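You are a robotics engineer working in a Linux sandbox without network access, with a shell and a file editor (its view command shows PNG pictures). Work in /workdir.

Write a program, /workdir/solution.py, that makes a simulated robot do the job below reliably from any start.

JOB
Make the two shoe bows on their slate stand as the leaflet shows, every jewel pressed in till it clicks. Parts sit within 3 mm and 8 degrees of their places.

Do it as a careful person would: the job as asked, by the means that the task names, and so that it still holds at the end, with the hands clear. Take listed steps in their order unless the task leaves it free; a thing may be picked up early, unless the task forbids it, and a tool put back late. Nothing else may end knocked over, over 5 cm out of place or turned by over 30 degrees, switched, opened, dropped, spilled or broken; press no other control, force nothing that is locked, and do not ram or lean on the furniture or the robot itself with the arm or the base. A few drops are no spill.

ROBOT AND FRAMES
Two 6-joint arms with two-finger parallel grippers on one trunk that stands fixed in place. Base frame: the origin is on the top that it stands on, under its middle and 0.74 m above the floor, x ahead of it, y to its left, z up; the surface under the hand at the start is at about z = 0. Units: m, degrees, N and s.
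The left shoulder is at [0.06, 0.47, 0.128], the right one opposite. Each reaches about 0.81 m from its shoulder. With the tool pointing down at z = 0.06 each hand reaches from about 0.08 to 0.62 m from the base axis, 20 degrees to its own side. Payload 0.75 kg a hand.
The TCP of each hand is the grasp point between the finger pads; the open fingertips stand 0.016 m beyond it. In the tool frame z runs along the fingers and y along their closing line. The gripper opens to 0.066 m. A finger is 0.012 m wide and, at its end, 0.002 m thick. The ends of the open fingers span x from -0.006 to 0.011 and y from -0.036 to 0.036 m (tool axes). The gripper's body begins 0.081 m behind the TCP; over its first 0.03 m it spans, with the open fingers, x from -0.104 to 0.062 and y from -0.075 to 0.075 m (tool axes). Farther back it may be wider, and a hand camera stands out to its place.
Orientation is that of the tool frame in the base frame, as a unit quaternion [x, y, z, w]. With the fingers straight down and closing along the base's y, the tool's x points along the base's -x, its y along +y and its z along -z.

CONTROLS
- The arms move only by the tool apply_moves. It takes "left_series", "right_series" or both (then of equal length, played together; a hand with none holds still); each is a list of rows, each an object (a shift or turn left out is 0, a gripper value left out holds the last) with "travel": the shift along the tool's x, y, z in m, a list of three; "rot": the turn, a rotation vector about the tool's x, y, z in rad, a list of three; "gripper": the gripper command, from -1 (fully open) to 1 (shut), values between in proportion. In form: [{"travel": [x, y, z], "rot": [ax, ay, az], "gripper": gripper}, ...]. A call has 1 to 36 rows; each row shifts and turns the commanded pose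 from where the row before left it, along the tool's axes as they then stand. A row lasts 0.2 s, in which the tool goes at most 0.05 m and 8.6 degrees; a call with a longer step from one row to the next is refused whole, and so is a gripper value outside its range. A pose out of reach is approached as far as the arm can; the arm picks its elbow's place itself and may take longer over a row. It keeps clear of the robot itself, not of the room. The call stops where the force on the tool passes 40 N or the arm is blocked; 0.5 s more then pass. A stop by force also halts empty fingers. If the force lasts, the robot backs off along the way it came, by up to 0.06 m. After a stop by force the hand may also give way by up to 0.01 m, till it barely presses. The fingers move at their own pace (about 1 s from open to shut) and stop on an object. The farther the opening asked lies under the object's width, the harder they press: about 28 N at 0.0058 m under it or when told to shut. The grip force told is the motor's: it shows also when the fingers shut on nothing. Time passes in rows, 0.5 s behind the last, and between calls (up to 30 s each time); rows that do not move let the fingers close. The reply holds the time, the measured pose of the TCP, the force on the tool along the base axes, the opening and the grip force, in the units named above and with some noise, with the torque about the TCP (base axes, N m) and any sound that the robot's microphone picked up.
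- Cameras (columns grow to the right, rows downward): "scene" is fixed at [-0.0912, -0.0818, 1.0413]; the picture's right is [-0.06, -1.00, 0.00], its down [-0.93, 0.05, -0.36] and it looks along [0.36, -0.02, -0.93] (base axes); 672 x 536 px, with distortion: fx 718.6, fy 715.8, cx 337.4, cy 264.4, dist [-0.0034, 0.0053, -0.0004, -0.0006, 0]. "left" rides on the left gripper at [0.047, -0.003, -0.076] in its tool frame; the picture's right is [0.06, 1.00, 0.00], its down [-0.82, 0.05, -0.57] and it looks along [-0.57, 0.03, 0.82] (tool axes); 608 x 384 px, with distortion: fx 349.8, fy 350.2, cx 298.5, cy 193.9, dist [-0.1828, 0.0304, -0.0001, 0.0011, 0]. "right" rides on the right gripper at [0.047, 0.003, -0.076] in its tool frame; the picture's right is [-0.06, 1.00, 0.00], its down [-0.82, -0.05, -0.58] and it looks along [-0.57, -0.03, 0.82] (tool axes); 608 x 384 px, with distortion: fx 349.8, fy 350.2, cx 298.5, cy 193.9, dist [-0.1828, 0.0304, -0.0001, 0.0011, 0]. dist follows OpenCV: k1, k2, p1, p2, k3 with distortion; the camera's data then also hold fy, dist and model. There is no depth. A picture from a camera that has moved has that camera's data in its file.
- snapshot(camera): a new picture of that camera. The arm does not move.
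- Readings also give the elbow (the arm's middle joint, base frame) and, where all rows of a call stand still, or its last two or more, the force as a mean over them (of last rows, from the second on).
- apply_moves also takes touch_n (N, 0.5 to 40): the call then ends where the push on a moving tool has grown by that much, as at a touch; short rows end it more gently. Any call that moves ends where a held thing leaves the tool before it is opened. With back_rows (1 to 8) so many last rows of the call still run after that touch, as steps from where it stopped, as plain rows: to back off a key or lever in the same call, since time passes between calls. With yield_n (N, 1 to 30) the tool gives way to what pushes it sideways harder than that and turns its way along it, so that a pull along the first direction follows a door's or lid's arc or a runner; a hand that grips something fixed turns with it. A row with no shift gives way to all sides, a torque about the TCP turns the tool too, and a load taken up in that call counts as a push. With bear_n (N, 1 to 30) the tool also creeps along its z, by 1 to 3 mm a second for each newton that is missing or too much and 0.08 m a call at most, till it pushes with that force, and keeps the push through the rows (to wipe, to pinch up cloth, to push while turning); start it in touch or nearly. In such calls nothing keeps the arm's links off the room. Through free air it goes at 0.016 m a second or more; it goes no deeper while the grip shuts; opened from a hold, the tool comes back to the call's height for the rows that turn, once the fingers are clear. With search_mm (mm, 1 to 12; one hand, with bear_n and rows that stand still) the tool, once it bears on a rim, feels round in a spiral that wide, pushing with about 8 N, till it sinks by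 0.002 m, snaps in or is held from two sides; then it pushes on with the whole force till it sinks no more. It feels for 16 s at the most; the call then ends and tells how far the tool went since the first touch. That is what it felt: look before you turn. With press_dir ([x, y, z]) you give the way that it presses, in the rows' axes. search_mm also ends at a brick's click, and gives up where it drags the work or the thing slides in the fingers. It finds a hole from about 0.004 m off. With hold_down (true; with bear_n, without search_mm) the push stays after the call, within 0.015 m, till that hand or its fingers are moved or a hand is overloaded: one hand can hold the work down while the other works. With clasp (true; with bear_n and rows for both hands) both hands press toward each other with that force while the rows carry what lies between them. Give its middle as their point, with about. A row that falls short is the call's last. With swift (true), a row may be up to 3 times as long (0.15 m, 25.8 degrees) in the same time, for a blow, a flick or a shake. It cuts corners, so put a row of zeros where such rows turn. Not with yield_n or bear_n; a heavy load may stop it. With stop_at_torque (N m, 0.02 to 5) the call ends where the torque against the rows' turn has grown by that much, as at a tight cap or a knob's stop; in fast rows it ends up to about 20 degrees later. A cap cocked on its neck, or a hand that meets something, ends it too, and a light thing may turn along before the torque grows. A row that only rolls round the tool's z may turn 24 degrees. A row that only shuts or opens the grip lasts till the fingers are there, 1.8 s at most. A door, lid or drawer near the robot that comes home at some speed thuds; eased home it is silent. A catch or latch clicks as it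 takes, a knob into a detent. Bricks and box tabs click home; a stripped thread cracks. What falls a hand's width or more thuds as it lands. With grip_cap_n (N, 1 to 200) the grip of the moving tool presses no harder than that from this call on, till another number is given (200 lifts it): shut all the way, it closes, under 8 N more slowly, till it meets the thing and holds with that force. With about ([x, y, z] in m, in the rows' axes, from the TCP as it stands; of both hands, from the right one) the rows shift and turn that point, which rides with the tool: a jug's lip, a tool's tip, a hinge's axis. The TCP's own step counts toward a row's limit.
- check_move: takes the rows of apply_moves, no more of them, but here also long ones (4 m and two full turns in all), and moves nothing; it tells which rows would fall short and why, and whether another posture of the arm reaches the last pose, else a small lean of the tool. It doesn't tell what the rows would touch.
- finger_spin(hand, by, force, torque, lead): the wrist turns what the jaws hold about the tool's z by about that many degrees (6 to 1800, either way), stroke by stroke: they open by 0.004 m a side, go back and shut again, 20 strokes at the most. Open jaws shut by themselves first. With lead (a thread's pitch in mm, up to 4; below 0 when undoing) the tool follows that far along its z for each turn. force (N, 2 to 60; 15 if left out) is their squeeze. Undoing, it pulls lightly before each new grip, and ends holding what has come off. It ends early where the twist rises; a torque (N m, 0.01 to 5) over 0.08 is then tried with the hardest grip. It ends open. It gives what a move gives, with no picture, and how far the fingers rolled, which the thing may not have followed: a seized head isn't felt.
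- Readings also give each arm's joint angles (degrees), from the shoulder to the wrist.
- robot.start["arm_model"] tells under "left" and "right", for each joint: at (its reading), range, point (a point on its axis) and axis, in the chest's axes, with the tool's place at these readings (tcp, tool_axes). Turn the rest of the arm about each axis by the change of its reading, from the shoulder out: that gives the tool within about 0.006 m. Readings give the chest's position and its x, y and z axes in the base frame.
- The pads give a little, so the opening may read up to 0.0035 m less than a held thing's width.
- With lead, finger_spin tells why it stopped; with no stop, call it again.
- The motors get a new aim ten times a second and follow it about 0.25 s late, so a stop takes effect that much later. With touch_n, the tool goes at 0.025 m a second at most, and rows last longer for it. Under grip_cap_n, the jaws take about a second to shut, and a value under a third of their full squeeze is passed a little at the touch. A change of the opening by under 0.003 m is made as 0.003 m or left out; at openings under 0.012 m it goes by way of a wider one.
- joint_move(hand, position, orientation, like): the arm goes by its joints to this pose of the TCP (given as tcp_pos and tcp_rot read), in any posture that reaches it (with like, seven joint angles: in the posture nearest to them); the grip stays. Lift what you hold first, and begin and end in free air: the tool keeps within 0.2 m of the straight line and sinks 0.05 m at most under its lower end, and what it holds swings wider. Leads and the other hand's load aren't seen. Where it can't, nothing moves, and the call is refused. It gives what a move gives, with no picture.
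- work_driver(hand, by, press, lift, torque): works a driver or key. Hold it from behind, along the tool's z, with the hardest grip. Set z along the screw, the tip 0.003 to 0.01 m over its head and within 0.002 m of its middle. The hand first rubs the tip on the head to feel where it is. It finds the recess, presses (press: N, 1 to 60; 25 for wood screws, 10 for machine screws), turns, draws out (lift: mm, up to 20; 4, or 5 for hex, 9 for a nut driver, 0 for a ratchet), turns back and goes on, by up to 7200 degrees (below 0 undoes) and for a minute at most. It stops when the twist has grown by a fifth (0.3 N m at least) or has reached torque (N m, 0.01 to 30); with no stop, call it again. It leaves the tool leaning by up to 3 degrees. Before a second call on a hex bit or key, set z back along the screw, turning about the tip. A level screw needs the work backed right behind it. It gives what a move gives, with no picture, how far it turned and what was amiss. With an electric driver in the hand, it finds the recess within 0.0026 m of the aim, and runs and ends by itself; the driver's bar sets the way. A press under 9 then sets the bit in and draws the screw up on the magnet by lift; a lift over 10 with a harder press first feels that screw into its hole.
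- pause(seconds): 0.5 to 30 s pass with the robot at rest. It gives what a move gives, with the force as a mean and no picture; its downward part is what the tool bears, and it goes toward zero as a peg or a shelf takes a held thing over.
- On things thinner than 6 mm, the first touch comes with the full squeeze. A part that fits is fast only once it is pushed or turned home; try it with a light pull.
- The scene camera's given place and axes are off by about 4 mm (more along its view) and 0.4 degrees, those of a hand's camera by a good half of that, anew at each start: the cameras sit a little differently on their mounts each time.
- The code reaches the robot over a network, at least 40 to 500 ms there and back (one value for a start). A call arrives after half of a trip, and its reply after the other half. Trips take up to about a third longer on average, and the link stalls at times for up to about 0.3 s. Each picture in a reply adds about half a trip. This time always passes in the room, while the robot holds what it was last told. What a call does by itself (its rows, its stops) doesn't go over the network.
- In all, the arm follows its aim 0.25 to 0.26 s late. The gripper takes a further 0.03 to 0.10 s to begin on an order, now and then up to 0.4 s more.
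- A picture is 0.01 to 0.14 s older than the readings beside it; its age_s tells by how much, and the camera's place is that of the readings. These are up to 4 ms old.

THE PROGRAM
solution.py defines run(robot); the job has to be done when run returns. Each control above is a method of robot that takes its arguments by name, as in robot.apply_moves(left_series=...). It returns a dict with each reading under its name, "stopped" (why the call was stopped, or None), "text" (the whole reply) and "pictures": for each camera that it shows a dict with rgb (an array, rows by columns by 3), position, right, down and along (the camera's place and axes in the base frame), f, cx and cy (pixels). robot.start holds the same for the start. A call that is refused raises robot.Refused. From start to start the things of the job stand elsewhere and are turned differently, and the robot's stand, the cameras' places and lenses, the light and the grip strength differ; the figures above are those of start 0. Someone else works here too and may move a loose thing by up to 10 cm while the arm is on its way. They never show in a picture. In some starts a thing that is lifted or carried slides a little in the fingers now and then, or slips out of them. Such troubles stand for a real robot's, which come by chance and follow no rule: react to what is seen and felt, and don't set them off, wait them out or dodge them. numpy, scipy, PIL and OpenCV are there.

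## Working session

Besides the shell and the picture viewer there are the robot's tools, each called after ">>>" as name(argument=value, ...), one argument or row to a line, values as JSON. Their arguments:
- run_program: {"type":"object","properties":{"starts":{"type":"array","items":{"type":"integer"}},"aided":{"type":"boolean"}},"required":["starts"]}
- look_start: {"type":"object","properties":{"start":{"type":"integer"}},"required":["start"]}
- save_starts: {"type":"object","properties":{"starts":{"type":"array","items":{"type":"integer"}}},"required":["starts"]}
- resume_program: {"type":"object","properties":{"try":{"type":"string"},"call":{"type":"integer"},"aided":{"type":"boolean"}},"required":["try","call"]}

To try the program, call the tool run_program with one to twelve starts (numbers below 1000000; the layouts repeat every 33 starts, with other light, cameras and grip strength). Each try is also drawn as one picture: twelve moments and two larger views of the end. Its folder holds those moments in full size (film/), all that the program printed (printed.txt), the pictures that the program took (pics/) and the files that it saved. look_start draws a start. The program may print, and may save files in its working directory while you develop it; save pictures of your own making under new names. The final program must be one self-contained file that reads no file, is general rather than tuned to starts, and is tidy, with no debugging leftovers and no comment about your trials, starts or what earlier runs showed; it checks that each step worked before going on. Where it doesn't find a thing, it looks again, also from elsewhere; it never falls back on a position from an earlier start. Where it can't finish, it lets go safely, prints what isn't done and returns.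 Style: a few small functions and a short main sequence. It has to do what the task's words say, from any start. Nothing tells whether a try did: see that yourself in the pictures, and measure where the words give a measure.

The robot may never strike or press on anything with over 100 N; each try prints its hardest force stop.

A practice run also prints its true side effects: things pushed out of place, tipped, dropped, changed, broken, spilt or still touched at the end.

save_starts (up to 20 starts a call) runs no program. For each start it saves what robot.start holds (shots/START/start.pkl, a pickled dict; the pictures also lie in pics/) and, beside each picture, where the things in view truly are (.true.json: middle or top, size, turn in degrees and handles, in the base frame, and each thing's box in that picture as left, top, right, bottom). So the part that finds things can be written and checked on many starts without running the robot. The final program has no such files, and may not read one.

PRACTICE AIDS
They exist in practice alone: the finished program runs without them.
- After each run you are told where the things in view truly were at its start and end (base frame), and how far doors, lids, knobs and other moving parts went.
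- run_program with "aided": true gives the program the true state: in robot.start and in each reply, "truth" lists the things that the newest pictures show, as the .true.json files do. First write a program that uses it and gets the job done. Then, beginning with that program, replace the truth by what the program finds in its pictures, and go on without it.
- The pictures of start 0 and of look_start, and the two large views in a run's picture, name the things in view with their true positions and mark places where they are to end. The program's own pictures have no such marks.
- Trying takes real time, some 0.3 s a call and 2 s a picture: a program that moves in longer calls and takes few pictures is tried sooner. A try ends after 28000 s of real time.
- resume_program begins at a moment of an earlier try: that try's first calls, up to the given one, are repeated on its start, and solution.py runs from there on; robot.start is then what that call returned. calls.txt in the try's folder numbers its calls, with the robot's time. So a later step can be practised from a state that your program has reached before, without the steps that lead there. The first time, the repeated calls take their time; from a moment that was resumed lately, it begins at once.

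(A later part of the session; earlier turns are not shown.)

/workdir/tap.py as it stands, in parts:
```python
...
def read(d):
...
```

```bash
cd /workdir; ls; wc -l src/*.py; cat src/a_geometry.py src/b_view.py src/c_stage.py
```

```text
__pycache__
cal0.pkl
cal0.py
cal1.pkl
cal2.pkl
dev.py
exp.py
fit0.py
fit1.py
fit2.py
geo.py
lib.py
mont.py
pics
plot.py
runs
shots
solution.py
src
start0
t1.py
t2.py
t_bias.py
t_cal.py
t_cal2.py
t_cal3.py
t_edge.py
t_finger.py
tap.py
v
  114 src/a_geometry.py
  125 src/b_view.py
   39 src/c_stage.py
  153 src/d_arm.py
   89 src/e_motion.py
   61 src/f_kinds.py
   57 src/g_ground.py
   55 src/h_cell.py
  693 total
import math
from itertools import product

import cv2
import numpy as np
from scipy.ndimage import gaussian_filter1d
from scipy.optimize import least_squares
from scipy.spatial.transform import Rotation

cv2.setNumThreads(1)
MM, DEG = 0.001, np.pi / 180
X, Y, Z = np.eye(3)


class Trouble(Exception):
    """A step did not work out as planned."""


# ---------------------------------------------------------------- rigid poses

def shift(x=0.0, y=0.0, z=0.0):
    pose = np.eye(4)
    pose[:3, 3] = x, y, z
    return pose


def turn(axis, degrees):
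    pose = np.eye(4)
    pose[:3, :3] = cv2.Rodrigues(np.asarray(axis, float) * degrees * DEG)[0]
    return pose


def inverse(pose):
    back = np.eye(4)
    back[:3, :3] = pose[:3, :3].T
    back[:3, 3] = -pose[:3, 3] @ pose[:3, :3]
    return back


def carry(pose, points):
    return points @ pose[:3, :3].T + pose[:3, 3]


def nudge(pose, step):
    """Shift a pose by step[:3] and turn it about its own origin by step[3:]."""
    moved = pose.copy()
    moved[:3, :3] = cv2.Rodrigues(np.array(step[3:], float))[0] @ pose[:3, :3]
    moved[:3, 3] += step[:3]
    return moved


def difference(pose, base):
    """The step that nudges base onto pose."""
    spin = Rotation.from_matrix(pose[:3, :3] @ base[:3, :3].T).as_rotvec()
    return np.r_[pose[:3, 3] - base[:3, 3], spin]


def raised(pose, height):
    return shift(z=height) @ pose


def length(vector):
    return np.linalg.norm(vector, axis=-1)


def unit(vector):
    return vector / (length(vector)[..., None] + 1e-12)


def heading(vector):
    return math.degrees(math.atan2(vector[1], vector[0]))


def tilt(pose):
    """Degrees between a pose's z axis and straight up."""
    return math.degrees(math.acos(np.clip(pose[2, 2], -1, 1)))


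def trust(metres, degrees):
    """Information matrix of a pose that is known to within these spreads."""
    spread = np.r_[np.broadcast_to(metres, 3), np.broadcast_to(degrees, 3) * DEG]
    return np.diag(spread ** -2.0)


def along(corners, spacing):
    """Points spread round a polygon, and the side's direction at each."""
    points, directions = [], []
    for a, b in zip(corners, np.roll(corners, -1, axis=0)):
        count = max(1, round(length(b - a) / spacing))
        points += [a + (b - a) * (k + 0.5) / count for k in range(count)]
        directions += [unit(b - a)] * count
    return np.array(points), np.array(directions)


def flat(points, z=0.0, x=0.0, y=0.0):
    """Points of a plan drawn in millimetres, as points in space."""
    points = np.asarray(points, float)
    return (np.c_[points, np.zeros(len(points))] + (x, y, z)) * MM


def oblong(half_x, half_y):
    return np.array([(-1, -1), (1, -1), (1, 1), (-1, 1)]) * (half_x, half_y)


def circle(radius, count=20):
    angles = np.arange(count) * 2 * np.pi / count
    return radius * np.c_[np.cos(angles), np.sin(angles)]


def hand(x, y, z, yaw=0.0, pitch=0.0):
    """A pose of the fingertips: pointing down, swung forward by pitch, turned by yaw."""
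    return shift(x, y, z) @ turn(Z, yaw) @ turn(Y, 180 - pitch)


# ------------------------------------------------------- pictures and fitting

class View:
    """A hand camera's picture without its lens distortion, and where it was taken."""

    SIZE = (760, 460)

    def __init__(self, picture, width):
        self.focal, self.centre = picture["f"], np.array(self.SIZE) / 2
        lens = np.array([[picture["f"], 0, picture["cx"]],
                         [0, picture["fy"], picture["cy"]], [0, 0, 1]])
        pinhole = np.array([[self.focal, 0, self.centre[0]],
                            [0, self.focal, self.centre[1]], [0, 0, 1]])
        maps = cv2.initUndistortRectifyMap(lens, np.array(picture["dist"], float), None,
                                           pinhole, self.SIZE, cv2.CV_32FC1)
        rgb = np.ascontiguousarray(picture["rgb"][..., :3], np.uint8)
        self.rgb = cv2.remap(rgb, *maps, cv2.INTER_CUBIC, borderMode=cv2.BORDER_REPLICATE)
        inside = cv2.remap(np.ones(rgb.shape[:2], np.uint8), *maps, cv2.INTER_NEAREST)
        self.inside = self.free = cv2.erode(inside, np.ones((3, 3)))
        self.white = np.percentile(rgb[::4, ::4].mean(2), 92) * np.ones(3)
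        self.width = width
        self.read = shift(*picture["position"])
        axes = np.stack([picture[name] for name in ("right", "down", "along")], 1)
        self.read[:3, :3] = Rotation.from_matrix(axes).as_matrix()
        self.pose = self.read

    def project(self, points):
        seen = (points - self.pose[:3, 3]) @ self.pose[:3, :3]
        return seen[..., :2] / np.maximum(seen[..., 2:], 1e-3) * self.focal + self.centre

    def cast(self, pixel, z):
        """The point at height z that a pixel shows."""
        ray = self.pose[:3, :3] @ np.r_[(pixel - self.centre) / self.focal, 1]
        return self.pose[:3, 3] + ray * (z - self.pose[2, 3]) / min(ray[2], -1e-3)

    def sample(self, pixels):
        """Colours, with the paper as white, and whether the fingers leave them in view."""
        grid = np.clip(pixels, -9, 9999).astype(np.float32).reshape(len(pixels), -1, 2)
        rgb = cv2.remap(self.rgb, grid, None, cv2.INTER_LINEAR) / self.white
        free = cv2.remap(self.free, grid, None, cv2.INTER_NEAREST) > 0
        return rgb.reshape(*pixels.shape[:-1], 3), free.reshape(pixels.shape[:-1])

    def edges(self, tone, points, tangents, outward, reach):
        """Seek the steepest fall of tone across each point of an outline."""
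        pixels = self.project(points)
        ahead = unit(self.project(points + tangents * 1e-4) - pixels)
        across = ahead[:, ::-1] * (-1, 1)
        across *= np.sign(((self.project(points + outward * 1e-4) - pixels) * across).sum(1))[:, None]
        offsets = np.arange(-reach - 3, reach + 3.1, 0.5)
        lines = pixels[:, None] + offsets[:, None] * across[:, None]
        rgb, free = self.sample(lines[:, None] + np.arange(-2, 3)[:, None, None] * ahead[:, None, None])
        fall = -2 * gaussian_filter1d(tone(rgb.mean(1)), 2, axis=1, order=1)
        free = cv2.erode(free.all(1).astype(np.uint8), np.ones((1, 7))) > 0
        fall[~free] = 0
        fall[:, :5] = fall[:, -5:] = 0
        best = (fall * (1 - 0.4 * (offsets / (reach + 1)) ** 2)).argmax(1).clip(1, len(offsets) - 2)
        before, peak, after = (fall[np.arange(len(best)), best + k] for k in (-1, 0, 1))
        found = (peak > 0.02) & (before > 0) & (after > 0)
        fine = np.clip(0.25 * (before - after) / np.minimum(before - 2 * peak + after, -1e-9), -0.5, 0.5)
        return free[:, len(offsets) // 2], found, pixels + (offsets[best] + fine)[:, None] * across, across

    def slopes(self, points, across, pivot):
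        """How far the points move across their edges for a step about the pivot."""
        seen = (points - self.pose[:3, 3]) @ self.pose[:3, :3]
        slope = np.c_[across, -(across * seen[:, :2]).sum(1) / seen[:, 2]]
        slope = slope * (self.focal / seen[:, 2:]) @ self.pose[:3, :3].T
        return np.c_[slope, np.cross(points - pivot, slope)]


class Fit:
    """Lay a thing's outline on the edges in the views, starting from a guessed pose.

    outline(eye, view) lists (tone, points, tangents, outward) in the thing's frame.
    """

    def __init__(self, outline, views, guess, prior, reaches, pivot=None):
        hinge = shift(*(guess[:3, 3] if pivot is None else pivot))
        step, self.pose = np.zeros(6), guess
        for reach in reaches:
            hits = [hit for view in views for hit in self.gather(outline, view, reach)]
            spread = max(reach / 4, 0.7)
            for _ in range(4):
                self.information, pull, self.matched = np.zeros((6, 6)), prior @ step, 0
                for view, _, points, pixels, across in hits:
                    points = carry(self.pose, points)
                    miss = ((view.project(points) - pixels) * across).sum(1)
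                    slopes = view.slopes(points, across, hinge[:3, 3] + step[:3])
                    weights = (spread * (1 + (miss / spread) ** 2 / 2)) ** -2
                    self.information += slopes.T @ (slopes * weights[:, None])
                    pull += slopes.T @ (weights * miss)
                    self.matched += (abs(miss) < 1.3).sum()
                step -= np.linalg.solve(self.information + prior, pull)
                self.pose = nudge(hinge, step) @ inverse(hinge) @ guess
        self.share = self.matched / max(1, sum(hit[1] for hit in hits))

    def gather(self, outline, view, reach):
        eye = carry(inverse(self.pose), view.pose[:3, 3])
        axes = self.pose[:3, :3].T
        for tone, points, tangents, outward in outline(eye, view):
            if len(points):
                shown, found, pixels, across = view.edges(
                    tone, carry(self.pose, points), tangents @ axes, outward @ axes, reach)
                yield view, shown.sum(), points[found], pixels[found], across[found]


def silhouette(rim, depth, eye):
    """The outline of a plate: its top rim, or its foot where a side faces the eye."""
    points, tangents = rim
    outward = np.cross(tangents, Z)
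    facing = ((eye - points) * outward).sum(1) > 0
    return points - np.outer(facing, Z) * depth, tangents, outward


def darkness(rgb):
    return -rgb.mean(-1) ** 2.2


def lightness(rgb):
    return 2 * rgb.mean(-1)


def paleness(rgb):
    return 3 * (rgb[..., 2] - rgb[..., 0]) / (rgb.sum(-1) + 0.1)


# ------------------------------------------------------------------ the stage
# All places are in the slate's frame: the origin lies on the table under the
# slate's middle, x points away from the robot and y to its left.

BOARD_TOP, SLATE_TOP, PEG_TOP, POST_TOP = 10.0, 21.1, 30.6, 46.0
SLATE = flat(oblong(57.5, 165), SLATE_TOP)
BOARD = flat(oblong(140, 380), BOARD_TOP, x=62)
PAPER = flat(oblong(134.2, 374.2), BOARD_TOP, x=62)
POST_X, POST_Y = 17.5, 83.0
PEGS = [flat(circle(9, 14), PEG_TOP, 20, y) for y in (-133, -33, 33, 133)]
SLATE_RIM, PAPER_RIM = along(SLATE, 5 * MM), along(PAPER, 12 * MM)


def stage_outline(eye, view):
    return [(darkness, *silhouette(SLATE_RIM, (SLATE_TOP - BOARD_TOP) * MM, eye)),
            (paleness, *silhouette(PAPER_RIM, 0, eye))]


def seek_slate(view):
    """Find the dark oblong in a picture whose camera is only roughly known."""
    cell, half = 4 * MM, 150
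    steps = np.arange(-half, half + 1) * cell
    x, y = np.meshgrid(steps + view.pose[0, 3], steps + view.pose[1, 3])
    rgb, free = view.sample(view.project(np.dstack([x, y, np.full_like(x, SLATE_TOP * MM)])))
    dark = np.clip((0.62 - rgb.mean(-1)) / 0.12, -1, 1) - 2 * (np.ptp(rgb, axis=-1) > 0.22)
    dark = (np.maximum(dark, -1) * free).astype(np.float32)
    best = (0, None)
    for yaw in range(-30, 31, 2):
        stamp = np.zeros((111, 111), np.float32)
        for margin, weight in ((16, -2.0), (2, 0.0), (-2, 1.0)):
            corners = carry(turn(Z, yaw), flat(oblong(57.5 + margin, 165 + margin)))
            cv2.fillPoly(stamp, [np.int32(np.round(corners[:, :2] / cell + 55))], weight)
        score = cv2.filter2D(dark, -1, stamp, borderType=cv2.BORDER_CONSTANT) / abs(stamp).sum()
        row, column = np.unravel_index(score.argmax(), score.shape)
        if score[row, column] > best[0]:
            best = (score[row, column], shift(x[row, column], y[row, column]) @ turn(Z, yaw))
    return best
```

```bash
cd /workdir; cat src/d_arm.py src/e_motion.py
```

```text
# ------------------------------------------------------------------- the arms

class Linkage:
    """Closed-form kinematics of an arm: swing, shoulder, elbow and three wrist joints."""

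    LOW = np.array([-168, -85, 18, -165, 14, -168])
    HIGH = np.array([168, 76, 160, 165, 121, 168])

    def __init__(self, model, chest):
        joints = np.array(model["point"])
        self.shoulder = joints[1] + chest
        self.upper, self.fore = length(joints[3] - joints[1]), length(joints[5] - joints[3])
        self.palm = length(model["tcp"] - joints[5])

    def pose(self, angles):
        swing, shoulder, elbow, twist, wrist, roll = angles
        return (shift(*self.shoulder) @ turn(Z, swing) @ turn(Y, shoulder) @ shift(z=self.upper)
                @ turn(Y, elbow) @ shift(z=self.fore) @ turn(Z, twist) @ turn(Y, wrist)
                @ turn(Z, roll) @ shift(z=self.palm))

    def angles(self, pose, bend=0.0):
        """The joint angles for a pose, or the nearest with the elbow bent this much at least."""
        wrist = pose[:3, 3] - self.palm * pose[:3, 2] - self.shoulder
        a, b = self.upper, self.fore
        elbow = math.acos(min(1, max(-1, (wrist @ wrist - a * a - b * b) / (2 * a * b))))
        elbow = max(elbow, bend * DEG)
        shoulder = (math.atan2(math.hypot(*wrist[:2]), wrist[2])
                    - math.atan2(b * math.sin(elbow), a + b * math.cos(elbow)))
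        swing = heading(wrist)
        rest = (turn(Z, swing) @ turn(Y, (shoulder + elbow) / DEG))[:3, :3].T @ pose[:3, :3]
        return np.array([swing, shoulder / DEG, elbow / DEG, heading(rest[:, 2]), tilt(rest),
                         heading(rest[2] * (-1, 1, 1))])


FINGER_EDGES = [((5, 0, 0), (-5, 0, 0), -Y, 0.2, 0.8, 6),
                ((5, 1.64, 0), (11, 14.75, -30), X, 0.05, 0.9, 14),
                ((-5, 0, 0), (-19, 3.87, -40), -Y, 0.1, 1.0, 14)]
FINGER_SHADE = np.array([(5, 0, 0), (5, 1.6, 0), (12.5, 18, -38), (20, 24, -48.6),
                         (20, 150, -48.6), (-33, 150, -80), (-33, 7.7, -80), (-5, 0, 0)]) * MM


def both_fingers(points, width):
    return [(points + Y * width / 2) * (1, side, 1) for side in (1, -1)]


def finger_outline(eye, view):
    for a, b, outward, first, last, count in FINGER_EDGES:
        side = np.subtract(b, a)
        points = (a + np.linspace(first, last, count)[:, None] * side) * MM
        for spots, mirror in zip(both_fingers(points, view.width), ((1, 1, 1), (1, -1, 1))):
            yield (darkness, spots, np.tile(unit(side) * mirror, (count, 1)),
                   np.tile(outward * mirror, (count, 1)))


class Body:
    """Where an arm's fingertips truly are, learnt from its own pictures of the stage.

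    The errors are the six joints' offsets, the place of the arm's foot and that of the tips.
    """

    TIPS = shift(3.0 * MM, 0, 16 * MM)
    SPREAD = np.r_[[3.0] * 6, 0.03, 0.03, 0.012, 0.5 * DEG, 0.5 * DEG, 3 * DEG,
                   [1.5 * MM] * 3, [0.3 * DEG] * 3]

    def __init__(self, start, side):
        self.link = Linkage(start["arm_model"][side], start["chest position"])
        self.foot, self.errors, self.sightings = np.eye(4), np.zeros(18), []
        view = View(start["pictures"][side], start[side + "_width"])
        self.lens = inverse(read_pose(start, side)) @ view.read
        self.mount = inverse(self.TIPS) @ self.lens
        self.fit_mount([view])

    def fit_mount(self, views):
        """Place the camera on the hand by the fingers' edges in its pictures."""
        nominal = inverse(self.TIPS) @ self.lens
        poses = [(view.pose, view.free) for view in views]
        for view in views:
            view.pose, view.free = nominal, view.inside
        fit = Fit(finger_outline, views, inverse(self.mount @ inverse(nominal)),
                  trust(5 * MM, 0.25) * len(views), (24, 16, 8, 4, 3), nominal[:3, 3])
        for view, (pose, free) in zip(views, poses):
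            view.pose, view.free = pose, free
        if fit.share > 0.5:
            self.mount = inverse(fit.pose) @ nominal

    def tips(self, read, errors=None):
        errors = self.errors if errors is None else errors
        return (nudge(self.foot, errors[6:12]) @ self.link.pose(self.link.angles(read) + errors[:6])
                @ nudge(self.TIPS, errors[12:]))

    def angles_for(self, tips):
        """The joint readings with which the fingertips stand at a pose."""
        pose = (inverse(nudge(self.foot, self.errors[6:12])) @ tips
                @ inverse(nudge(self.TIPS, self.errors[12:])))
        return self.link.angles(pose, 8 + max(0, self.errors[2])) - self.errors[:6]

    def reaches(self, tips):
        angles = self.angles_for(tips)
        return bool(np.all((angles > Linkage.LOW) & (angles < Linkage.HIGH)))

    def place(self, view):
        """Give a view its camera's pose and hide the fingers in it."""
        view.pose, shade = self.mount, np.zeros_like(view.inside)
        for corners in both_fingers(FINGER_SHADE, view.width):
            cv2.fillPoly(shade, [np.int32(view.project(corners))], 1)
        view.free = view.inside & (1 - cv2.dilate(shade, np.ones((7, 7))))
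        view.tips = self.tips(view.read @ inverse(self.lens))
        view.pose = view.tips @ self.mount
        return view

    def slopes(self, read):
        """How the fingertips move for one spread of each error."""
        here = self.tips(read)
        return np.array([difference(self.tips(read, self.errors + step * 0.01), here) * 100
                         for step in np.diag(self.SPREAD)]).T

    def learn(self, view):
        """Match the stage in a view and bring the errors up to date with it."""
        read = self.place(view).read @ inverse(self.lens)
        slopes = self.slopes(read)
        doubt = slopes @ (self.doubt if self.sightings else np.eye(18)) @ slopes.T
        doubt += np.linalg.inv(trust(0.7 * MM, 0.15))
        widest = np.sqrt(np.trace(doubt[:3, :3])) * view.focal / view.pose[2, 3]
        reaches = [reach for reach in (26, 16, 9) if reach < 5 * widest] + [5, 3]
        fit = Fit(stage_outline, [view], np.eye(4), np.linalg.inv(doubt), reaches, view.tips[:3, 3])
        if fit.matched < 30 or fit.share < 0.45:
            return False
        noise = 4 * np.linalg.inv(fit.information + trust(0.1, 30)) + np.linalg.inv(trust(0.15 * MM, 0.03))
        self.sightings.append((read, slopes, inverse(fit.pose) @ view.pose, np.linalg.inv(noise)))
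        self.adjust()
        self.place(view)
        return True

    def adjust(self):
        if len(self.sightings) < 10:
            self.sightings = [(read, self.slopes(read), *rest) for read, _, *rest in self.sightings]
        for _ in range(3):
            normal, pull = np.eye(18), self.errors / self.SPREAD
            for read, slopes, camera, information in self.sightings:
                miss = difference(self.tips(read), camera @ inverse(self.mount))
                weighed = slopes.T @ information / math.sqrt(1 + miss @ information @ miss / 25)
                normal += weighed @ slopes
                pull += weighed @ miss
            self.doubt = np.linalg.inv(normal)
            self.errors = self.errors - self.doubt @ pull * self.SPREAD


def read_pose(reading, side):
    pose = shift(*reading[side + "_tcp_pos"])
    pose[:3, :3] = Rotation.from_quat(reading[side + "_tcp_rot"]).as_matrix()
    return pose


class Arm(Body):
    """Moves one arm in the slate's frame and takes its pictures."""

    OPEN = 66 * MM

    def __init__(self, robot, side):
        super().__init__(robot.start, side)
        self.robot, self.side, self.sign = robot, side, 1 if side == "left" else -1
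        self.note(robot.start)
        self.aim = self.read

    def note(self, reading):
        self.reading, self.read = reading, read_pose(reading, self.side)
        self.width, self.force = reading[self.side + "_width"], np.array(reading[self.side + "_ft_force"])

    @property
    def here(self):
        return self.tips(self.read)

    def send(self, aims, width=None, **options):
        """Lead the command through poses given as the robot reads them."""
        for first in range(0, len(aims), 36):
            rows = []
            for aim in aims[first:first + 36]:
                step = difference(inverse(self.aim) @ aim, np.eye(4))
                rows.append({"travel": step[:3].tolist(), "rot": step[3:].tolist()})
                if width is not None:
                    rows[-1]["gripper"] = float(np.clip(1 - 2 * width / self.OPEN, -1, 1))
                self.aim = aim
            self.note(self.robot.apply_moves(**{self.side + "_series": rows}, **options))
            if self.reading["stopped"]:
                break

    def line(self, start, goal, stride):
        """Poses on a straight way, turning the way round that the wrist allows."""
        step, ends = difference(goal, start), (self.link.angles(start), self.link.angles(goal))
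        wide = abs(ends[1] - ends[0])[3:].max() > 40
        count = max(1, math.ceil(length(step[:3]) / stride), math.ceil(length(step[3:]) / (8 * DEG)))
        for count in range(count, count + 60):
            poses = []
            for part in np.arange(1, count + 1) / count:
                pose = nudge(start, step * part)
                if wide:
                    pose[:3, :3] = self.link.pose(ends[0] + (ends[1] - ends[0]) * part)[:3, :3]
                poses.append(self.link.pose(self.link.angles(pose, 7)))
            steps = np.array([difference(b, a) for a, b in zip([start] + poses, poses)])
            if length(steps[:, 3:]).max() < 8.3 * DEG and length(steps[:, :3]).max() < 0.048:
                return poses
        raise Trouble("the arm has no smooth way there")

    def move(self, *goals, width=None, stride=0.04, **options):
        """Take the fingertips through these poses."""
        aims = [self.aim]
        for goal in goals:
            aims += self.line(aims[-1], self.link.pose(self.angles_for(goal)), stride)
        self.send(aims[1:], width, **options)

    def swoop(self, goal, *before, width=None):
        """Come down on a pose with every joint turning one known way, so friction repeats."""
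        aims = [self.aim]
        for pose in before:
            aims += self.line(aims[-1], self.link.pose(self.angles_for(pose)), 0.04)
        slack = self.angles_for(raised(goal, 32 * MM)) + (1.2, 0, 0, 1.5, 0, 1.5)
        aims += self.line(aims[-1], self.link.pose(slack), 0.04)
        aims += [aims[-1]] + [self.link.pose(self.angles_for(raised(goal, height * MM)))
                              for height in (24, 15, 7, 2, 0)]
        self.send(aims[1:], width)
        self.aim = self.read

    def settle(self, goal, within):
        """Repeat the swoop till the fingertips stand this near to a pose."""
        for _ in range(5):
            miss = difference(goal, self.here)
            if length(miss[:2]) < within and abs(miss[2]) < 2 * MM and length(miss[3:]) < DEG:
                break
            self.swoop(goal, raised(self.here, 20 * MM))

    def picture(self):
        picture = self.robot.snapshot(camera=self.side)["pictures"][self.side]
        view = View(picture, self.width)
        self.read = view.read @ inverse(self.lens)
        return self.place(view)

    def vantage(self, target, distance, yaw, pitch):
        """The pose from which a target shows just beyond the fingertips, so far from them."""
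        pose = hand(*target, yaw, pitch)
        return pose @ shift(*unit(self.mount[:3, 3]) * distance)
```

```bash
cd /workdir; cat src/f_kinds.py src/g_ground.py src/h_cell.py; cat lib.py tap.py; cat solution.py
```

```text
# ------------------------------------------------------------------ the parts
# A part's frame has its origin in the middle of its foot (or hole) and z up.

def filled(outline, heights):
    """Points that fill an outline at these heights."""
    grid = np.array(list(product(np.arange(-70, 70.1, 1.4), repeat=2)))
    contour = np.float32(outline)
    grid = grid[[cv2.pointPolygonTest(contour, tuple(point), False) > 0 for point in grid]]
    edge = along(flat(outline), 1.4 * MM)[0][:, :2] / MM
    return np.vstack([flat(np.vstack([grid, edge]), height) for height in heights])


class Plate:
    """A tail or a bow."""

    def __init__(self, name, outline, thickness, turns, grips):
        self.name, self.thickness, self.turns, self.grips = name, thickness * MM, turns, grips
        self.corners = flat(outline, thickness)
        self.rim = along(self.corners, 2.5 * MM)
        self.cloud = filled(outline, (0, thickness + 1))
        self.middle = self.cloud.mean(0)


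class Jewel:
    """A mirror-bright body under a coloured crown."""

    def __init__(self, name, girdle, shoulder, table, turns, grips):
        self.name, self.turns, self.grips = name, turns, grips
        self.crown = np.vstack([flat(girdle, 10), flat(shoulder, 13.3), flat(table, 16)])
        self.foot = flat(girdle)
        self.cloud = np.vstack([filled(girdle, (0, 5, 10)), filled(shoulder, [13.3]), filled(table, [16])])
        self.middle = np.array([0, 0, 7 * MM])


def mirrored(half, axis):
    return np.vstack([half, np.multiply(half, axis)[::-1]])


TAIL_OUTLINE = mirrored([(0.1, -14.8), (18.3, -60), (26.3, -46.5), (40, -51.5), (12, 13)], (-1, 1))
BOW_OUTLINE = mirrored(mirrored([(64.5, 0.1), (66, 12), (64, 22.5), (58, 27.8), (45, 27.7), (28, 22),
                                 (11, 12.7)], (-1, 1)), (1, -1))
TAIL = Plate("tail", TAIL_OUTLINE, 9, [0], [(side * 19.7, -32.7, side * 22.7 + way, 22.5, 34)
                                            for side in (1, -1) for way in (90, -90)])
RED, BLUE = (Plate(name, BOW_OUTLINE, 10, [0, 180], [(0, 0, 0, 26, 46)])
             for name in ("red bow", "blue bow"))
KNOT = Jewel("knot jewel", oblong(11, 14), oblong(8.8, 11.8), oblong(5.8, 8.8), [0, 180],
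             [(0, 0, 0, 28, 44), (0, 0, 90, 22, 38)])
GREEN, YELLOW = (Jewel(name, circle(radius), circle(0.82 * radius), circle(0.52 * radius),
                       range(0, 360, 15), [(0, 0, 0, 2 * radius, 2 * radius + 16)])
                 for name, radius in (("green jewel", 7), ("yellow jewel", 9.5)))


class Part:
    def __init__(self, kind, pose):
        self.kind, self.pose, self.place = kind, pose, None

    @property
    def middle(self):
        return carry(self.pose, self.kind.middle)


# ------------------------------------------------------------- keeping clear

def section(depth, back, front, inner, outer, spacing):
    corners = flat([(back, inner), (front, inner), (front, outer), (back, outer)], -depth)
    return np.vstack([corners, along(corners, spacing * MM)[0]])


FINGER = np.vstack([section(0, -6, 6, 0, 2.5, 3), section(5, -7, 6.5, 0, 4, 3),
                    section(10, -9, 7.5, 0, 6, 3), section(18, -12, 9, 0.5, 9.5, 4),
                    section(30, -16, 11, 1.5, 15, 5), section(48, -22, 20, 3, 24, 8)])
PALM = np.vstack([section(70, -30, 25, -60, 60, 20), section(85, 30, 68, -22, 22, 15),
                  section(97, -107, 59, -75, 75, 18), section(97, -60, 20, -35, 35, 25),
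                  section(130, -107, 62, -75, 75, 25), section(216, -55, 55, -55, 55, 30)])
LEAFLET_FOOT, LEAFLET_SLOPE = 230.5 * MM, 1.38


class Ground:
    """A map of the heights that the hands have to stay above."""

    CELL, CORNER, SHAPE = 2 * MM, np.array([-0.42, -0.8]), (450, 800)

    def __init__(self, arms, slate, parts):
        x, y = np.indices(self.SHAPE) * self.CELL + self.CORNER[:, None, None]
        self.height = np.clip((x - LEAFLET_FOOT) * LEAFLET_SLOPE, 0, 0.23) * (abs(y) < 0.215)
        self.height[abs(y) > 0.47] = 0.118
        trunk = arms[0].foot
        for spot, radius, top in [(trunk[:3, 3], 0.055, 1.0)] + [
                (carry(trunk, arm.link.shoulder), 0.11, 0.2) for arm in arms]:
            self.height[np.hypot(x - spot[0], y - spot[1]) < radius] = top
        self.height, self.grown = np.float32(self.height), {}
        self.add_top(BOARD)
        for top in [SLATE] + PEGS + [flat(oblong(6.5, 4.5), POST_TOP, POST_X, y) for y in (POST_Y, -POST_Y)]:
            self.add_top(carry(slate, top))
        for part in parts:
            points = carry(part.pose, part.kind.cloud)
            np.maximum.at(self.height, self.cells(points), points[:, 2])

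    def cells(self, points):
        cells = np.rint((points[:, :2] - self.CORNER) / self.CELL).astype(int)
        return tuple(np.clip(cells, 0, np.subtract(self.SHAPE, 1)).T)

    def add_top(self, corners):
        cv2.fillPoly(self.height, [np.int32(self.cells(corners)[::-1]).T.copy()], corners[0, 2])

    def above(self, points, margin):
        """How far the points stay above whatever lies within a margin (in cells) of them."""
        if margin not in self.grown:
            disc = cv2.getStructuringElement(cv2.MORPH_ELLIPSE, (2 * margin + 1,) * 2)
            self.grown[margin] = cv2.dilate(self.height, disc)
        return (points[:, 2] - self.grown[margin][self.cells(points)]).min()

    def room(self, tips, width, margin):
        """The height left under a hand that is open this wide."""
        fingers = carry(tips, np.vstack(both_fingers(FINGER, width)))
        return min(self.above(fingers, margin), self.above(carry(tips, PALM), max(margin, 4)) - 4 * MM)


class Cell:
    """The two arms and what they know of the table."""

    def __init__(self, robot):
        self.arms = [Arm(robot, "right"), Arm(robot, "left")]
        self.slate, self.parts, self.active = np.eye(4), [], None

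    def ground(self, without=None):
        return Ground(self.arms, self.slate, [part for part in self.parts if part is not without])

    def rest_pose(self, arm):
        return arm.foot @ hand(0.25, 0.4 * arm.sign, 0.2)

    def use(self, arm):
        """Send the other arm out of the way."""
        if self.active not in (arm, None):
            self.travel(self.active, self.rest_pose(self.active), Arm.OPEN)
        self.active = arm

    def way(self, arm, goal, ground, load=None):
        """Two poses, over the hand and over the goal, between which the way is low but clear."""
        here = arm.here
        lowest = max(here[2, 3], goal[2, 3]) if length(goal[:2, 3] - here[:2, 3]) < 0.05 else 0
        for level in np.arange(0.03, 0.3, 0.015):
            ends = [raised(pose, max(0, max(level, lowest) - pose[2, 3])) for pose in (here, goal)]
            reads = [arm.link.pose(arm.angles_for(end)) for end in ends]
            poses = [arm.tips(read) for read in reads[:1] + arm.line(*reads, 0.01)]
            if all(ground.room(pose, Arm.OPEN, 5) > 0.02
                   and (load is None or ground.above(carry(pose, load), 5) > 0.02) for pose in poses):
                break
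        return ends

    def travel(self, arm, goal, width=None, ground=None):
        arm.move(*self.way(arm, goal, ground or self.ground()), goal, width=width)

    def vantage(self, arm, target, distance, yaw, pitch, ground):
        """The pose nearest to the one asked from which the arm can look at a target."""
        choices = product(range(-180, 180, 15), range(-30, 51, 10), (1, 0.75, 1.3))
        cost = lambda choice: abs(choice[0]) / 2 + abs(choice[1] - pitch) + 50 * abs(choice[2] - 1)
        for swing, lean, scale in sorted(choices, key=cost):
            pose = arm.vantage(target, distance * scale, yaw + swing, lean)
            if arm.reaches(pose) and ground.room(pose, Arm.OPEN, 5) > 0.015:
                return pose
        return None

    def look(self, arm, target, distance, yaw=0, pitch=0):
        ground = self.ground()
        pose = self.vantage(arm, target, distance, yaw, pitch, ground)
        if pose is None:
            return None
        self.use(arm)
        self.travel(arm, pose, Arm.OPEN, ground)
        return arm.picture()


import glob,pickle,os,sys,time,json
for _f in sorted(glob.glob('/workdir/src/[a-y]_*.py')): exec(compile(open(_f).read(),_f,'exec'))
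np.set_printoptions(suppress=True,precision=2,linewidth=200)
U=np.r_[[MM]*3,[DEG]*3]
def start_of(s): return pickle.load(open(f'/workdir/shots/{s}/start.pkl','rb'))
"""Development only: record calls for offline replay."""
import pickle,glob,os,copy
import numpy as np
def strip(r):
    r=dict(r)
    if r.get('pictures'): r['pictures']={c:{k:v for k,v in p.items() if k!='rgb'} for c,p in r['pictures'].items()}
    return r
class Tap:
    def __init__(s,robot):
        s._r=robot;s.start=robot.start;s.Refused=robot.Refused;s.f=open('tap.pkl','wb');s.n=0;s.truth={};s.last=None
        pickle.dump(robot.start,s.f);s.f.flush();s.last=robot.start.get('truth')
    def __getattr__(s,name):
        fn=getattr(s._r,name)
        def call(**kw):
            try: r=fn(**kw)
            except s.Refused as e:
                pickle.dump((name,kw,str(e)),s.f);s.f.flush();raise
            s.n+=1;pickle.dump((name,kw,strip(r)),s.f);s.f.flush()
            if r.get('truth'): s.last=r['truth']
            return r
        return call
def read(d):
    import cv2
    f=open(d+'/tap.pkl','rb');st=pickle.load(f);L=[]
    while True:
        try: L.append(pickle.load(f))
        except Exception: break
    fs=sorted([f for f in glob.glob(d+'/pics/*.png') if not os.path.basename(f).startswith('000_')],key=lambda f:int(os.path.basename(f).split('_')[0]))
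    k=0
    for name,kw,r in L:
        if isinstance(r,dict) and r.get('pictures'):
            for c,p in r['pictures'].items():
                if k<len(fs): p['file']=fs[k];k+=1
    return st,L
def withrgb(p):
    import cv2
    return dict(p,rgb=cv2.imread(p['file'])[...,::-1].copy())
class End(BaseException): pass
class Replay:
    class Refused(Exception): pass
    def __init__(s,d): s.start,s.L=read(d);s.n=0;s.last=s.start.get('truth');s.file=None
    def __getattr__(s,name):
        def call(**kw):
            if s.n>=len(s.L): raise End('log over')
            n,k,r=s.L[s.n]
            if n!=name or (name=='snapshot' and k!=kw) or (name=='apply_moves' and set(k)!=set(kw)): raise End(f'call {s.n}: {name} {list(kw)} but log has {n} {list(k)}')
            s.n+=1
            if isinstance(r,str): raise s.Refused(r)
            if r.get('truth'): s.last=r['truth']
            if r.get('pictures'):
                s.file=list(r['pictures'].values())[0]['file'];r=dict(r,pictures={c:withrgb(p) for c,p in r['pictures'].items()})
            return r
        return call
import sys; sys.path.insert(0,'/workdir')
from lib import *
from tap import Tap
def run(robot):
    robot=Tap(robot);out=open('log.txt','w',1);P=lambda *a:print(*a,file=out)
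    c=Cell(robot);R,L=c.arms;V=[];tags=[]
    L.move(hand(.25,.4,.22),width=.066)
    for a in(R,L):
        s=a.sign;c.use(a)
        if a is R: a.move(hand(.27,-.08,.2,0,-20),width=.066)
        else:
            a.foot=R.foot;a.move(c.vantage(a,(0,.03,.02),.2,0,-10,c.ground()))
        W=[a.picture()];sc,F=seek_slate(W[0]);a.foot=inverse(F)@a.foot;P(a.side,sc,F[:2,3],heading(F[:,0]),a.learn(W[0]));tags.append('first')
        for x,y,d,yaw,pit in((.13,.08,.17,0,-10),(.13,.30,.2,0,-10),(-.07,.3,.2,0,-20),(-.04,.14,.11,0,-20),(.0175,.083,.12,60,-10),(.0175,.083,.11,-90,10),(.21,.06,.12,-45,20),(.21,.19,.12,0,10)):
            v=c.look(a,(x,s*y,.02),d,yaw*s,pit)
            if v is None: P('skip',x,y);continue
            W.append(v);e=v.tips.copy();ok=a.learn(v);P(x,y,ok,difference(v.tips,e)/U,v.tips[:3,3]/MM);tags.append('tour')
        a.fit_mount(W);a.adjust();P(a.errors/a.SPREAD);V+=W
    T=robot.start['truth'];sy=round(-R.foot[1,3]*20-.4)/20+.02;P(sy)
    import json,glob
    n=int(os.getcwd().split('start')[-1])%33
    T={}
    for f in glob.glob(f'/workdir/shots/{n}/pics/*.true.json'):
        for t in json.load(open(f))['things']: T[tuple(t['centre'])]=t
    f=open('tap.pkl','rb');pickle.load(f)
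    while True:
        try: r=pickle.load(f)[2]
        except EOFError: break
        for t in r.get('truth') or []:
            if not any(np.linalg.norm(np.subtract(k,t['centre']))<.005 for k in T): T[tuple(t['centre'])]=t
    odd=[t for t in T.values() if 'jewel' in t['name'] and (t['tilt']>3 or t['centre'][0]>.495)]
    for t in odd:
        p=np.subtract(t['centre'],(.283,sy,0));a=L if t['centre'][1]>0 else R;P(t)
        for yaw,pit in((0,20),(-60*a.sign,30),(40*a.sign,30)):
            v=c.look(a,p,.05,yaw,pit)
            if v is not None: tags.append('odd')
    pickle.dump((tags,sy,list(T.values())),open('extra.pkl','wb'))
```

```bash
cd /workdir; ls runs/014_start23 runs/014_start23/film; cat runs/014_start23/log.txt; cat runs/014_start23/calls.txt | tail -30; cat > t_leaf.py <<'E'
from lib import *
from tap import *
for s in (23,18):
    st,L=read(f'runs/014_start{s}')
    for i,(n,k,r) in enumerate(L):
        if isinstance(r,dict):
            t=[x for x in r.get('truth') or [] if 'leaf' in x['name']]
            if n=='apply_moves':
                sd='left' if 'left_series' in k else 'right'
                print(s,i,sd,np.array(r[sd+'_tcp_pos'])*1e3,r[sd+'_ft_force'],r['stopped'],r['text'][-60:].replace('\n',' ') if 'heard' in r['text'] else '')
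            elif t: print('    ',t[0]['centre'] if 'centre' in t[0] else t[0])
E
python3 t_leaf.py | tail -90
```

```text
runs/014_start23:
calls.txt
extra.pkl
film
film.png
log.txt
pics
printed.txt
solution.py
tap.pkl

runs/014_start23/film:
00_0s.png
01_5s.png
02_12s.png
03_20s.png
04_28s.png
05_35s.png
06_35s.png
07_42s.png
08_47s.png
09_55s.png
10_60s.png
11_65s.png
right 0.6157218 [0.28 0.02] 0.0 True
0.13 0.08 True [ 0.3  -0.49  0.02 -0.14  0.03 -0.11] [ 58.87 -78.59 175.58]
0.13 0.3 True [ 0.23  0.28  1.06  0.1  -0.03 -0.02] [  84.15 -293.37  211.22]
-0.07 0.3 True [ 0.14 -0.08 -0.43 -0.08 -0.03  0.05] [ -83.47 -292.66  218.78]
-0.04 0.14 True [-0.3  -0.14  0.04 -0.01 -0.02 -0.01] [ -50.13 -142.26  131.05]
0.0175 0.083 True [ 0.56  0.18  0.12  0.13 -0.07  0.01] [  4.83 -58.51 136.95]
0.0175 0.083 True [0.04 0.03 0.12 0.01 0.1  0.05] [  15.67 -143.7   107.63]
0.21 0.06 True [-0.22  0.05  0.31  0.01 -0.01  0.03] [ 145.64 -120.66  107.16]
0.21 0.19 True [ 0.06  0.05  0.    0.02 -0.   -0.01] [ 139.13 -187.61  108.24]
[ 0.04  0.03 -0.   -0.32  0.24 -0.06  0.    0.16 -0.09 -0.06 -0.28  0.06  0.    0.25  0.26 -0.37  0.44 -0.01]
left 0.7174932 [ 0.   -0.01] 2.0 True
0.13 0.08 True [-2.51  3.64 -0.66  0.07  0.13  0.03] [ 82.42  76.26 184.45]
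0.13 0.3 True [-0.24 -0.11  0.47 -0.05 -0.01  0.01] [ 79.02 287.77 210.39]
-0.07 0.3 True [-0.21 -0.26 -0.48  0.06 -0.04 -0.05] [-89.42 287.1  217.75]
-0.04 0.14 True [-0.28  0.22  0.22  0.02  0.01  0.06] [-49.58 138.34 131.24]
0.0175 0.083 True [-0.72  0.22  0.07  0.02  0.02  0.01] [  6.42  55.28 136.47]
0.0175 0.083 True [-0.06 -0.23  0.08  0.1   0.16 -0.04] [ 13.08 147.01 105.32]
0.21 0.06 True [ 0.21 -0.21  0.12  0.01 -0.01  0.  ] [139.99 120.04 103.58]
0.21 0.19 True [ 0.06 -0.09 -0.13 -0.02  0.03 -0.01] [138.01 185.62 108.13]
[ 0.29 -0.15 -0.01 -0.03  0.5   0.53 -0.13 -0.46  0.06 -0.14  0.81  0.35 -0.49  0.37  0.67  0.48 -0.05  0.05]
0.02
{'name': 'round jewel', 'centre': [0.505, -0.217, 0.009], 'size': [0.019, 0.019, 0.016], 'yaw': 85.0, 'tilt': 90, 'foot_top_z': [-0.002, 0.021]}
16 22.1 s apply_moves
17 22.1 s snapshot
18 24.5 s apply_moves
19 24.6 s snapshot
20 27.5 s apply_moves
21 29.9 s apply_moves
22 30.0 s snapshot
23 32.1 s apply_moves
24 32.2 s snapshot
25 34.5 s apply_moves
26 34.6 s snapshot
27 36.9 s apply_moves
28 37.0 s snapshot
29 39.1 s apply_moves
30 39.2 s snapshot
31 41.9 s apply_moves
32 42.0 s snapshot
33 46.9 s apply_moves
34 47.0 s snapshot
35 49.3 s apply_moves
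36 49.4 s snapshot
37 51.7 s apply_moves
38 51.8 s snapshot
39 54.6 s apply_moves
40 57.4 s apply_moves
41 57.5 s snapshot
42 60.4 s apply_moves
43 60.5 s snapshot
44 65.0 s apply_moves
45 65.1 s snapshot
23 0 left [255.3 398.4 236.6] [3.0, 0.9, 1.2] None 
23 1 right [279.7 -82.3 216.2] [-3.3, -4.7, -2.3] None 
23 3 right [344.4 -57.3 193.5] [-2.2, -5.0, -1.8] None 
23 5 right [ 373.4 -272.4  226.8] [3.8, 2.8, 1.0] None 
23 7 right [ 207.3 -271.2  233.9] [2.9, 2.1, 1.5] None 
23 9 right [ 240.4 -120.8  146.9] [-2.3, -2.5, -1.2] None 
23 11 right [289.7 -42.5 154.7] [-3.1, -4.6, -0.1] None 
23 13 right [ 297.7 -121.6  126.1] [2.9, 3.0, 0.0] None 
23 15 right [ 426.8 -102.   125.2] [-3.7, -2.4, -0.9] None 
     [0.615, -0.002, 0.133]
23 17 right [ 422.2 -166.5  125.3] [-0.3, 0.0, -2.9] None 
     [0.615, -0.002, 0.133]
23 19 right [ 254.1 -401.1  218. ] [2.8, 0.8, 1.2] None 
23 20 left [234.9  45.1 226.3] [-1.8, 4.0, -2.2] None 
23 22 left [370.4  91.4 198.1] [-4.4, 5.2, -3.0] None 
23 24 left [368.2 304.6 225.1] [4.9, -2.9, 1.1] None 
23 26 left [201.5 302.6 231.4] [2.2, -2.8, 0.9] None 
23 28 left [240.7 154.1 143.4] [-2.8, 3.4, -0.1] None 
23 30 left [290.7  76.2 150.8] [-2.1, 4.7, -0.9] None 
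23 32 left [294.9 162.9 121.7] [3.6, -3.3, 0.3] None 
23 34 left [420.4 138.9 120.7] [-3.1, 3.4, -0.6] None 
23 36 left [420.6 201.9 124.7] [0.7, -0.8, -1.9] None 
23 38 left [267.1 401.3 217. ] [1.3, -1.1, 1.8] None 
23 39 right [ 464.8 -216.8   63.3] [-2.9, -3.5, 0.8] None 
     [0.615, -0.002, 0.133]
23 41 right [ 483.3 -256.    55.6] [2.6, 1.4, -0.3] None 
     [0.615, -0.002, 0.133]
23 43 right [ 467.1 -186.2   55.2] [-3.7, -3.5, -0.6] None 
     [0.615, -0.002, 0.133]
18 0 left [254.9 399.6 235.2] [2.3, -1.5, 0.9] None 
18 1 right [279.8 -81.3 216. ] [-3.0, -4.0, -2.2] None 
18 3 right [ 380.  -161.   196.5] [3.7, 3.4, 0.8] None 
18 5 right [ 374.1 -377.7  226.3] [4.0, 1.9, 0.4] None 
18 7 right [ 212.1 -381.2  233.9] [2.6, 0.6, 0.9] None 
18 9 right [ 244.  -226.9  145.7] [-2.6, -2.1, -0.4] None 
18 11 right [ 291.5 -149.1  153.4] [-1.1, -2.1, -0.3] None 
18 13 right [ 298.9 -226.9  125.6] [2.8, 2.9, -0.2] None 
18 15 right [ 427.6 -202.5  122.1] [-1.9, -1.7, -0.4] None 
18 17 right [ 425.9 -270.6  126.6] [0.4, 0.0, -2.5] None 
18 19 right [ 252.  -382.7  215.8] [2.3, 0.0, 0.6] None 
18 20 left [176.4 -42.1 201. ] [-1.4, 6.2, -3.2] None 
18 22 left [317.6  -7.7 177.3] [-1.2, 3.8, -1.2] None 
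18 24 left [371.1 211.1 220.1] [4.3, -3.6, 2.6] None 
18 26 left [211. 215. 227.] [2.0, -3.1, 0.5] None 
18 28 left [242.8  58.6 138.8] [-2.1, 4.9, 0.6] None 
18 30 left [290.5 -22.7 148.5] [-3.2, 5.2, -1.4] None 
     [0.613, -0.079, 0.133]
18 32 left [298.1  61.  118. ] [2.8, -5.1, 0.2] None 
18 34 left [424.9  35.9 121.6] [-3.6, 4.3, -0.4] None 
     [0.613, -0.079, 0.133]
18 36 left [424.9 101.6 123.8] [1.4, -1.7, -1.6] None 
     [0.613, -0.079, 0.133]
18 38 left [245.8 405.1 218.5] [2.2, -1.3, 0.6] None 
18 39 right [ 470.3 -314.5   59.9] [-2.8, -1.1, -0.3] None 
     [0.613, -0.079, 0.133]
18 41 right [ 487.9 -347.1   56. ] [-0.3, 0.4, 1.4] None 
     [0.613, -0.079, 0.133]
18 43 right [ 479.3 -286.3   57.3] [0.6, 1.1, -0.4] None 
     [0.613, -0.079, 0.133]
```

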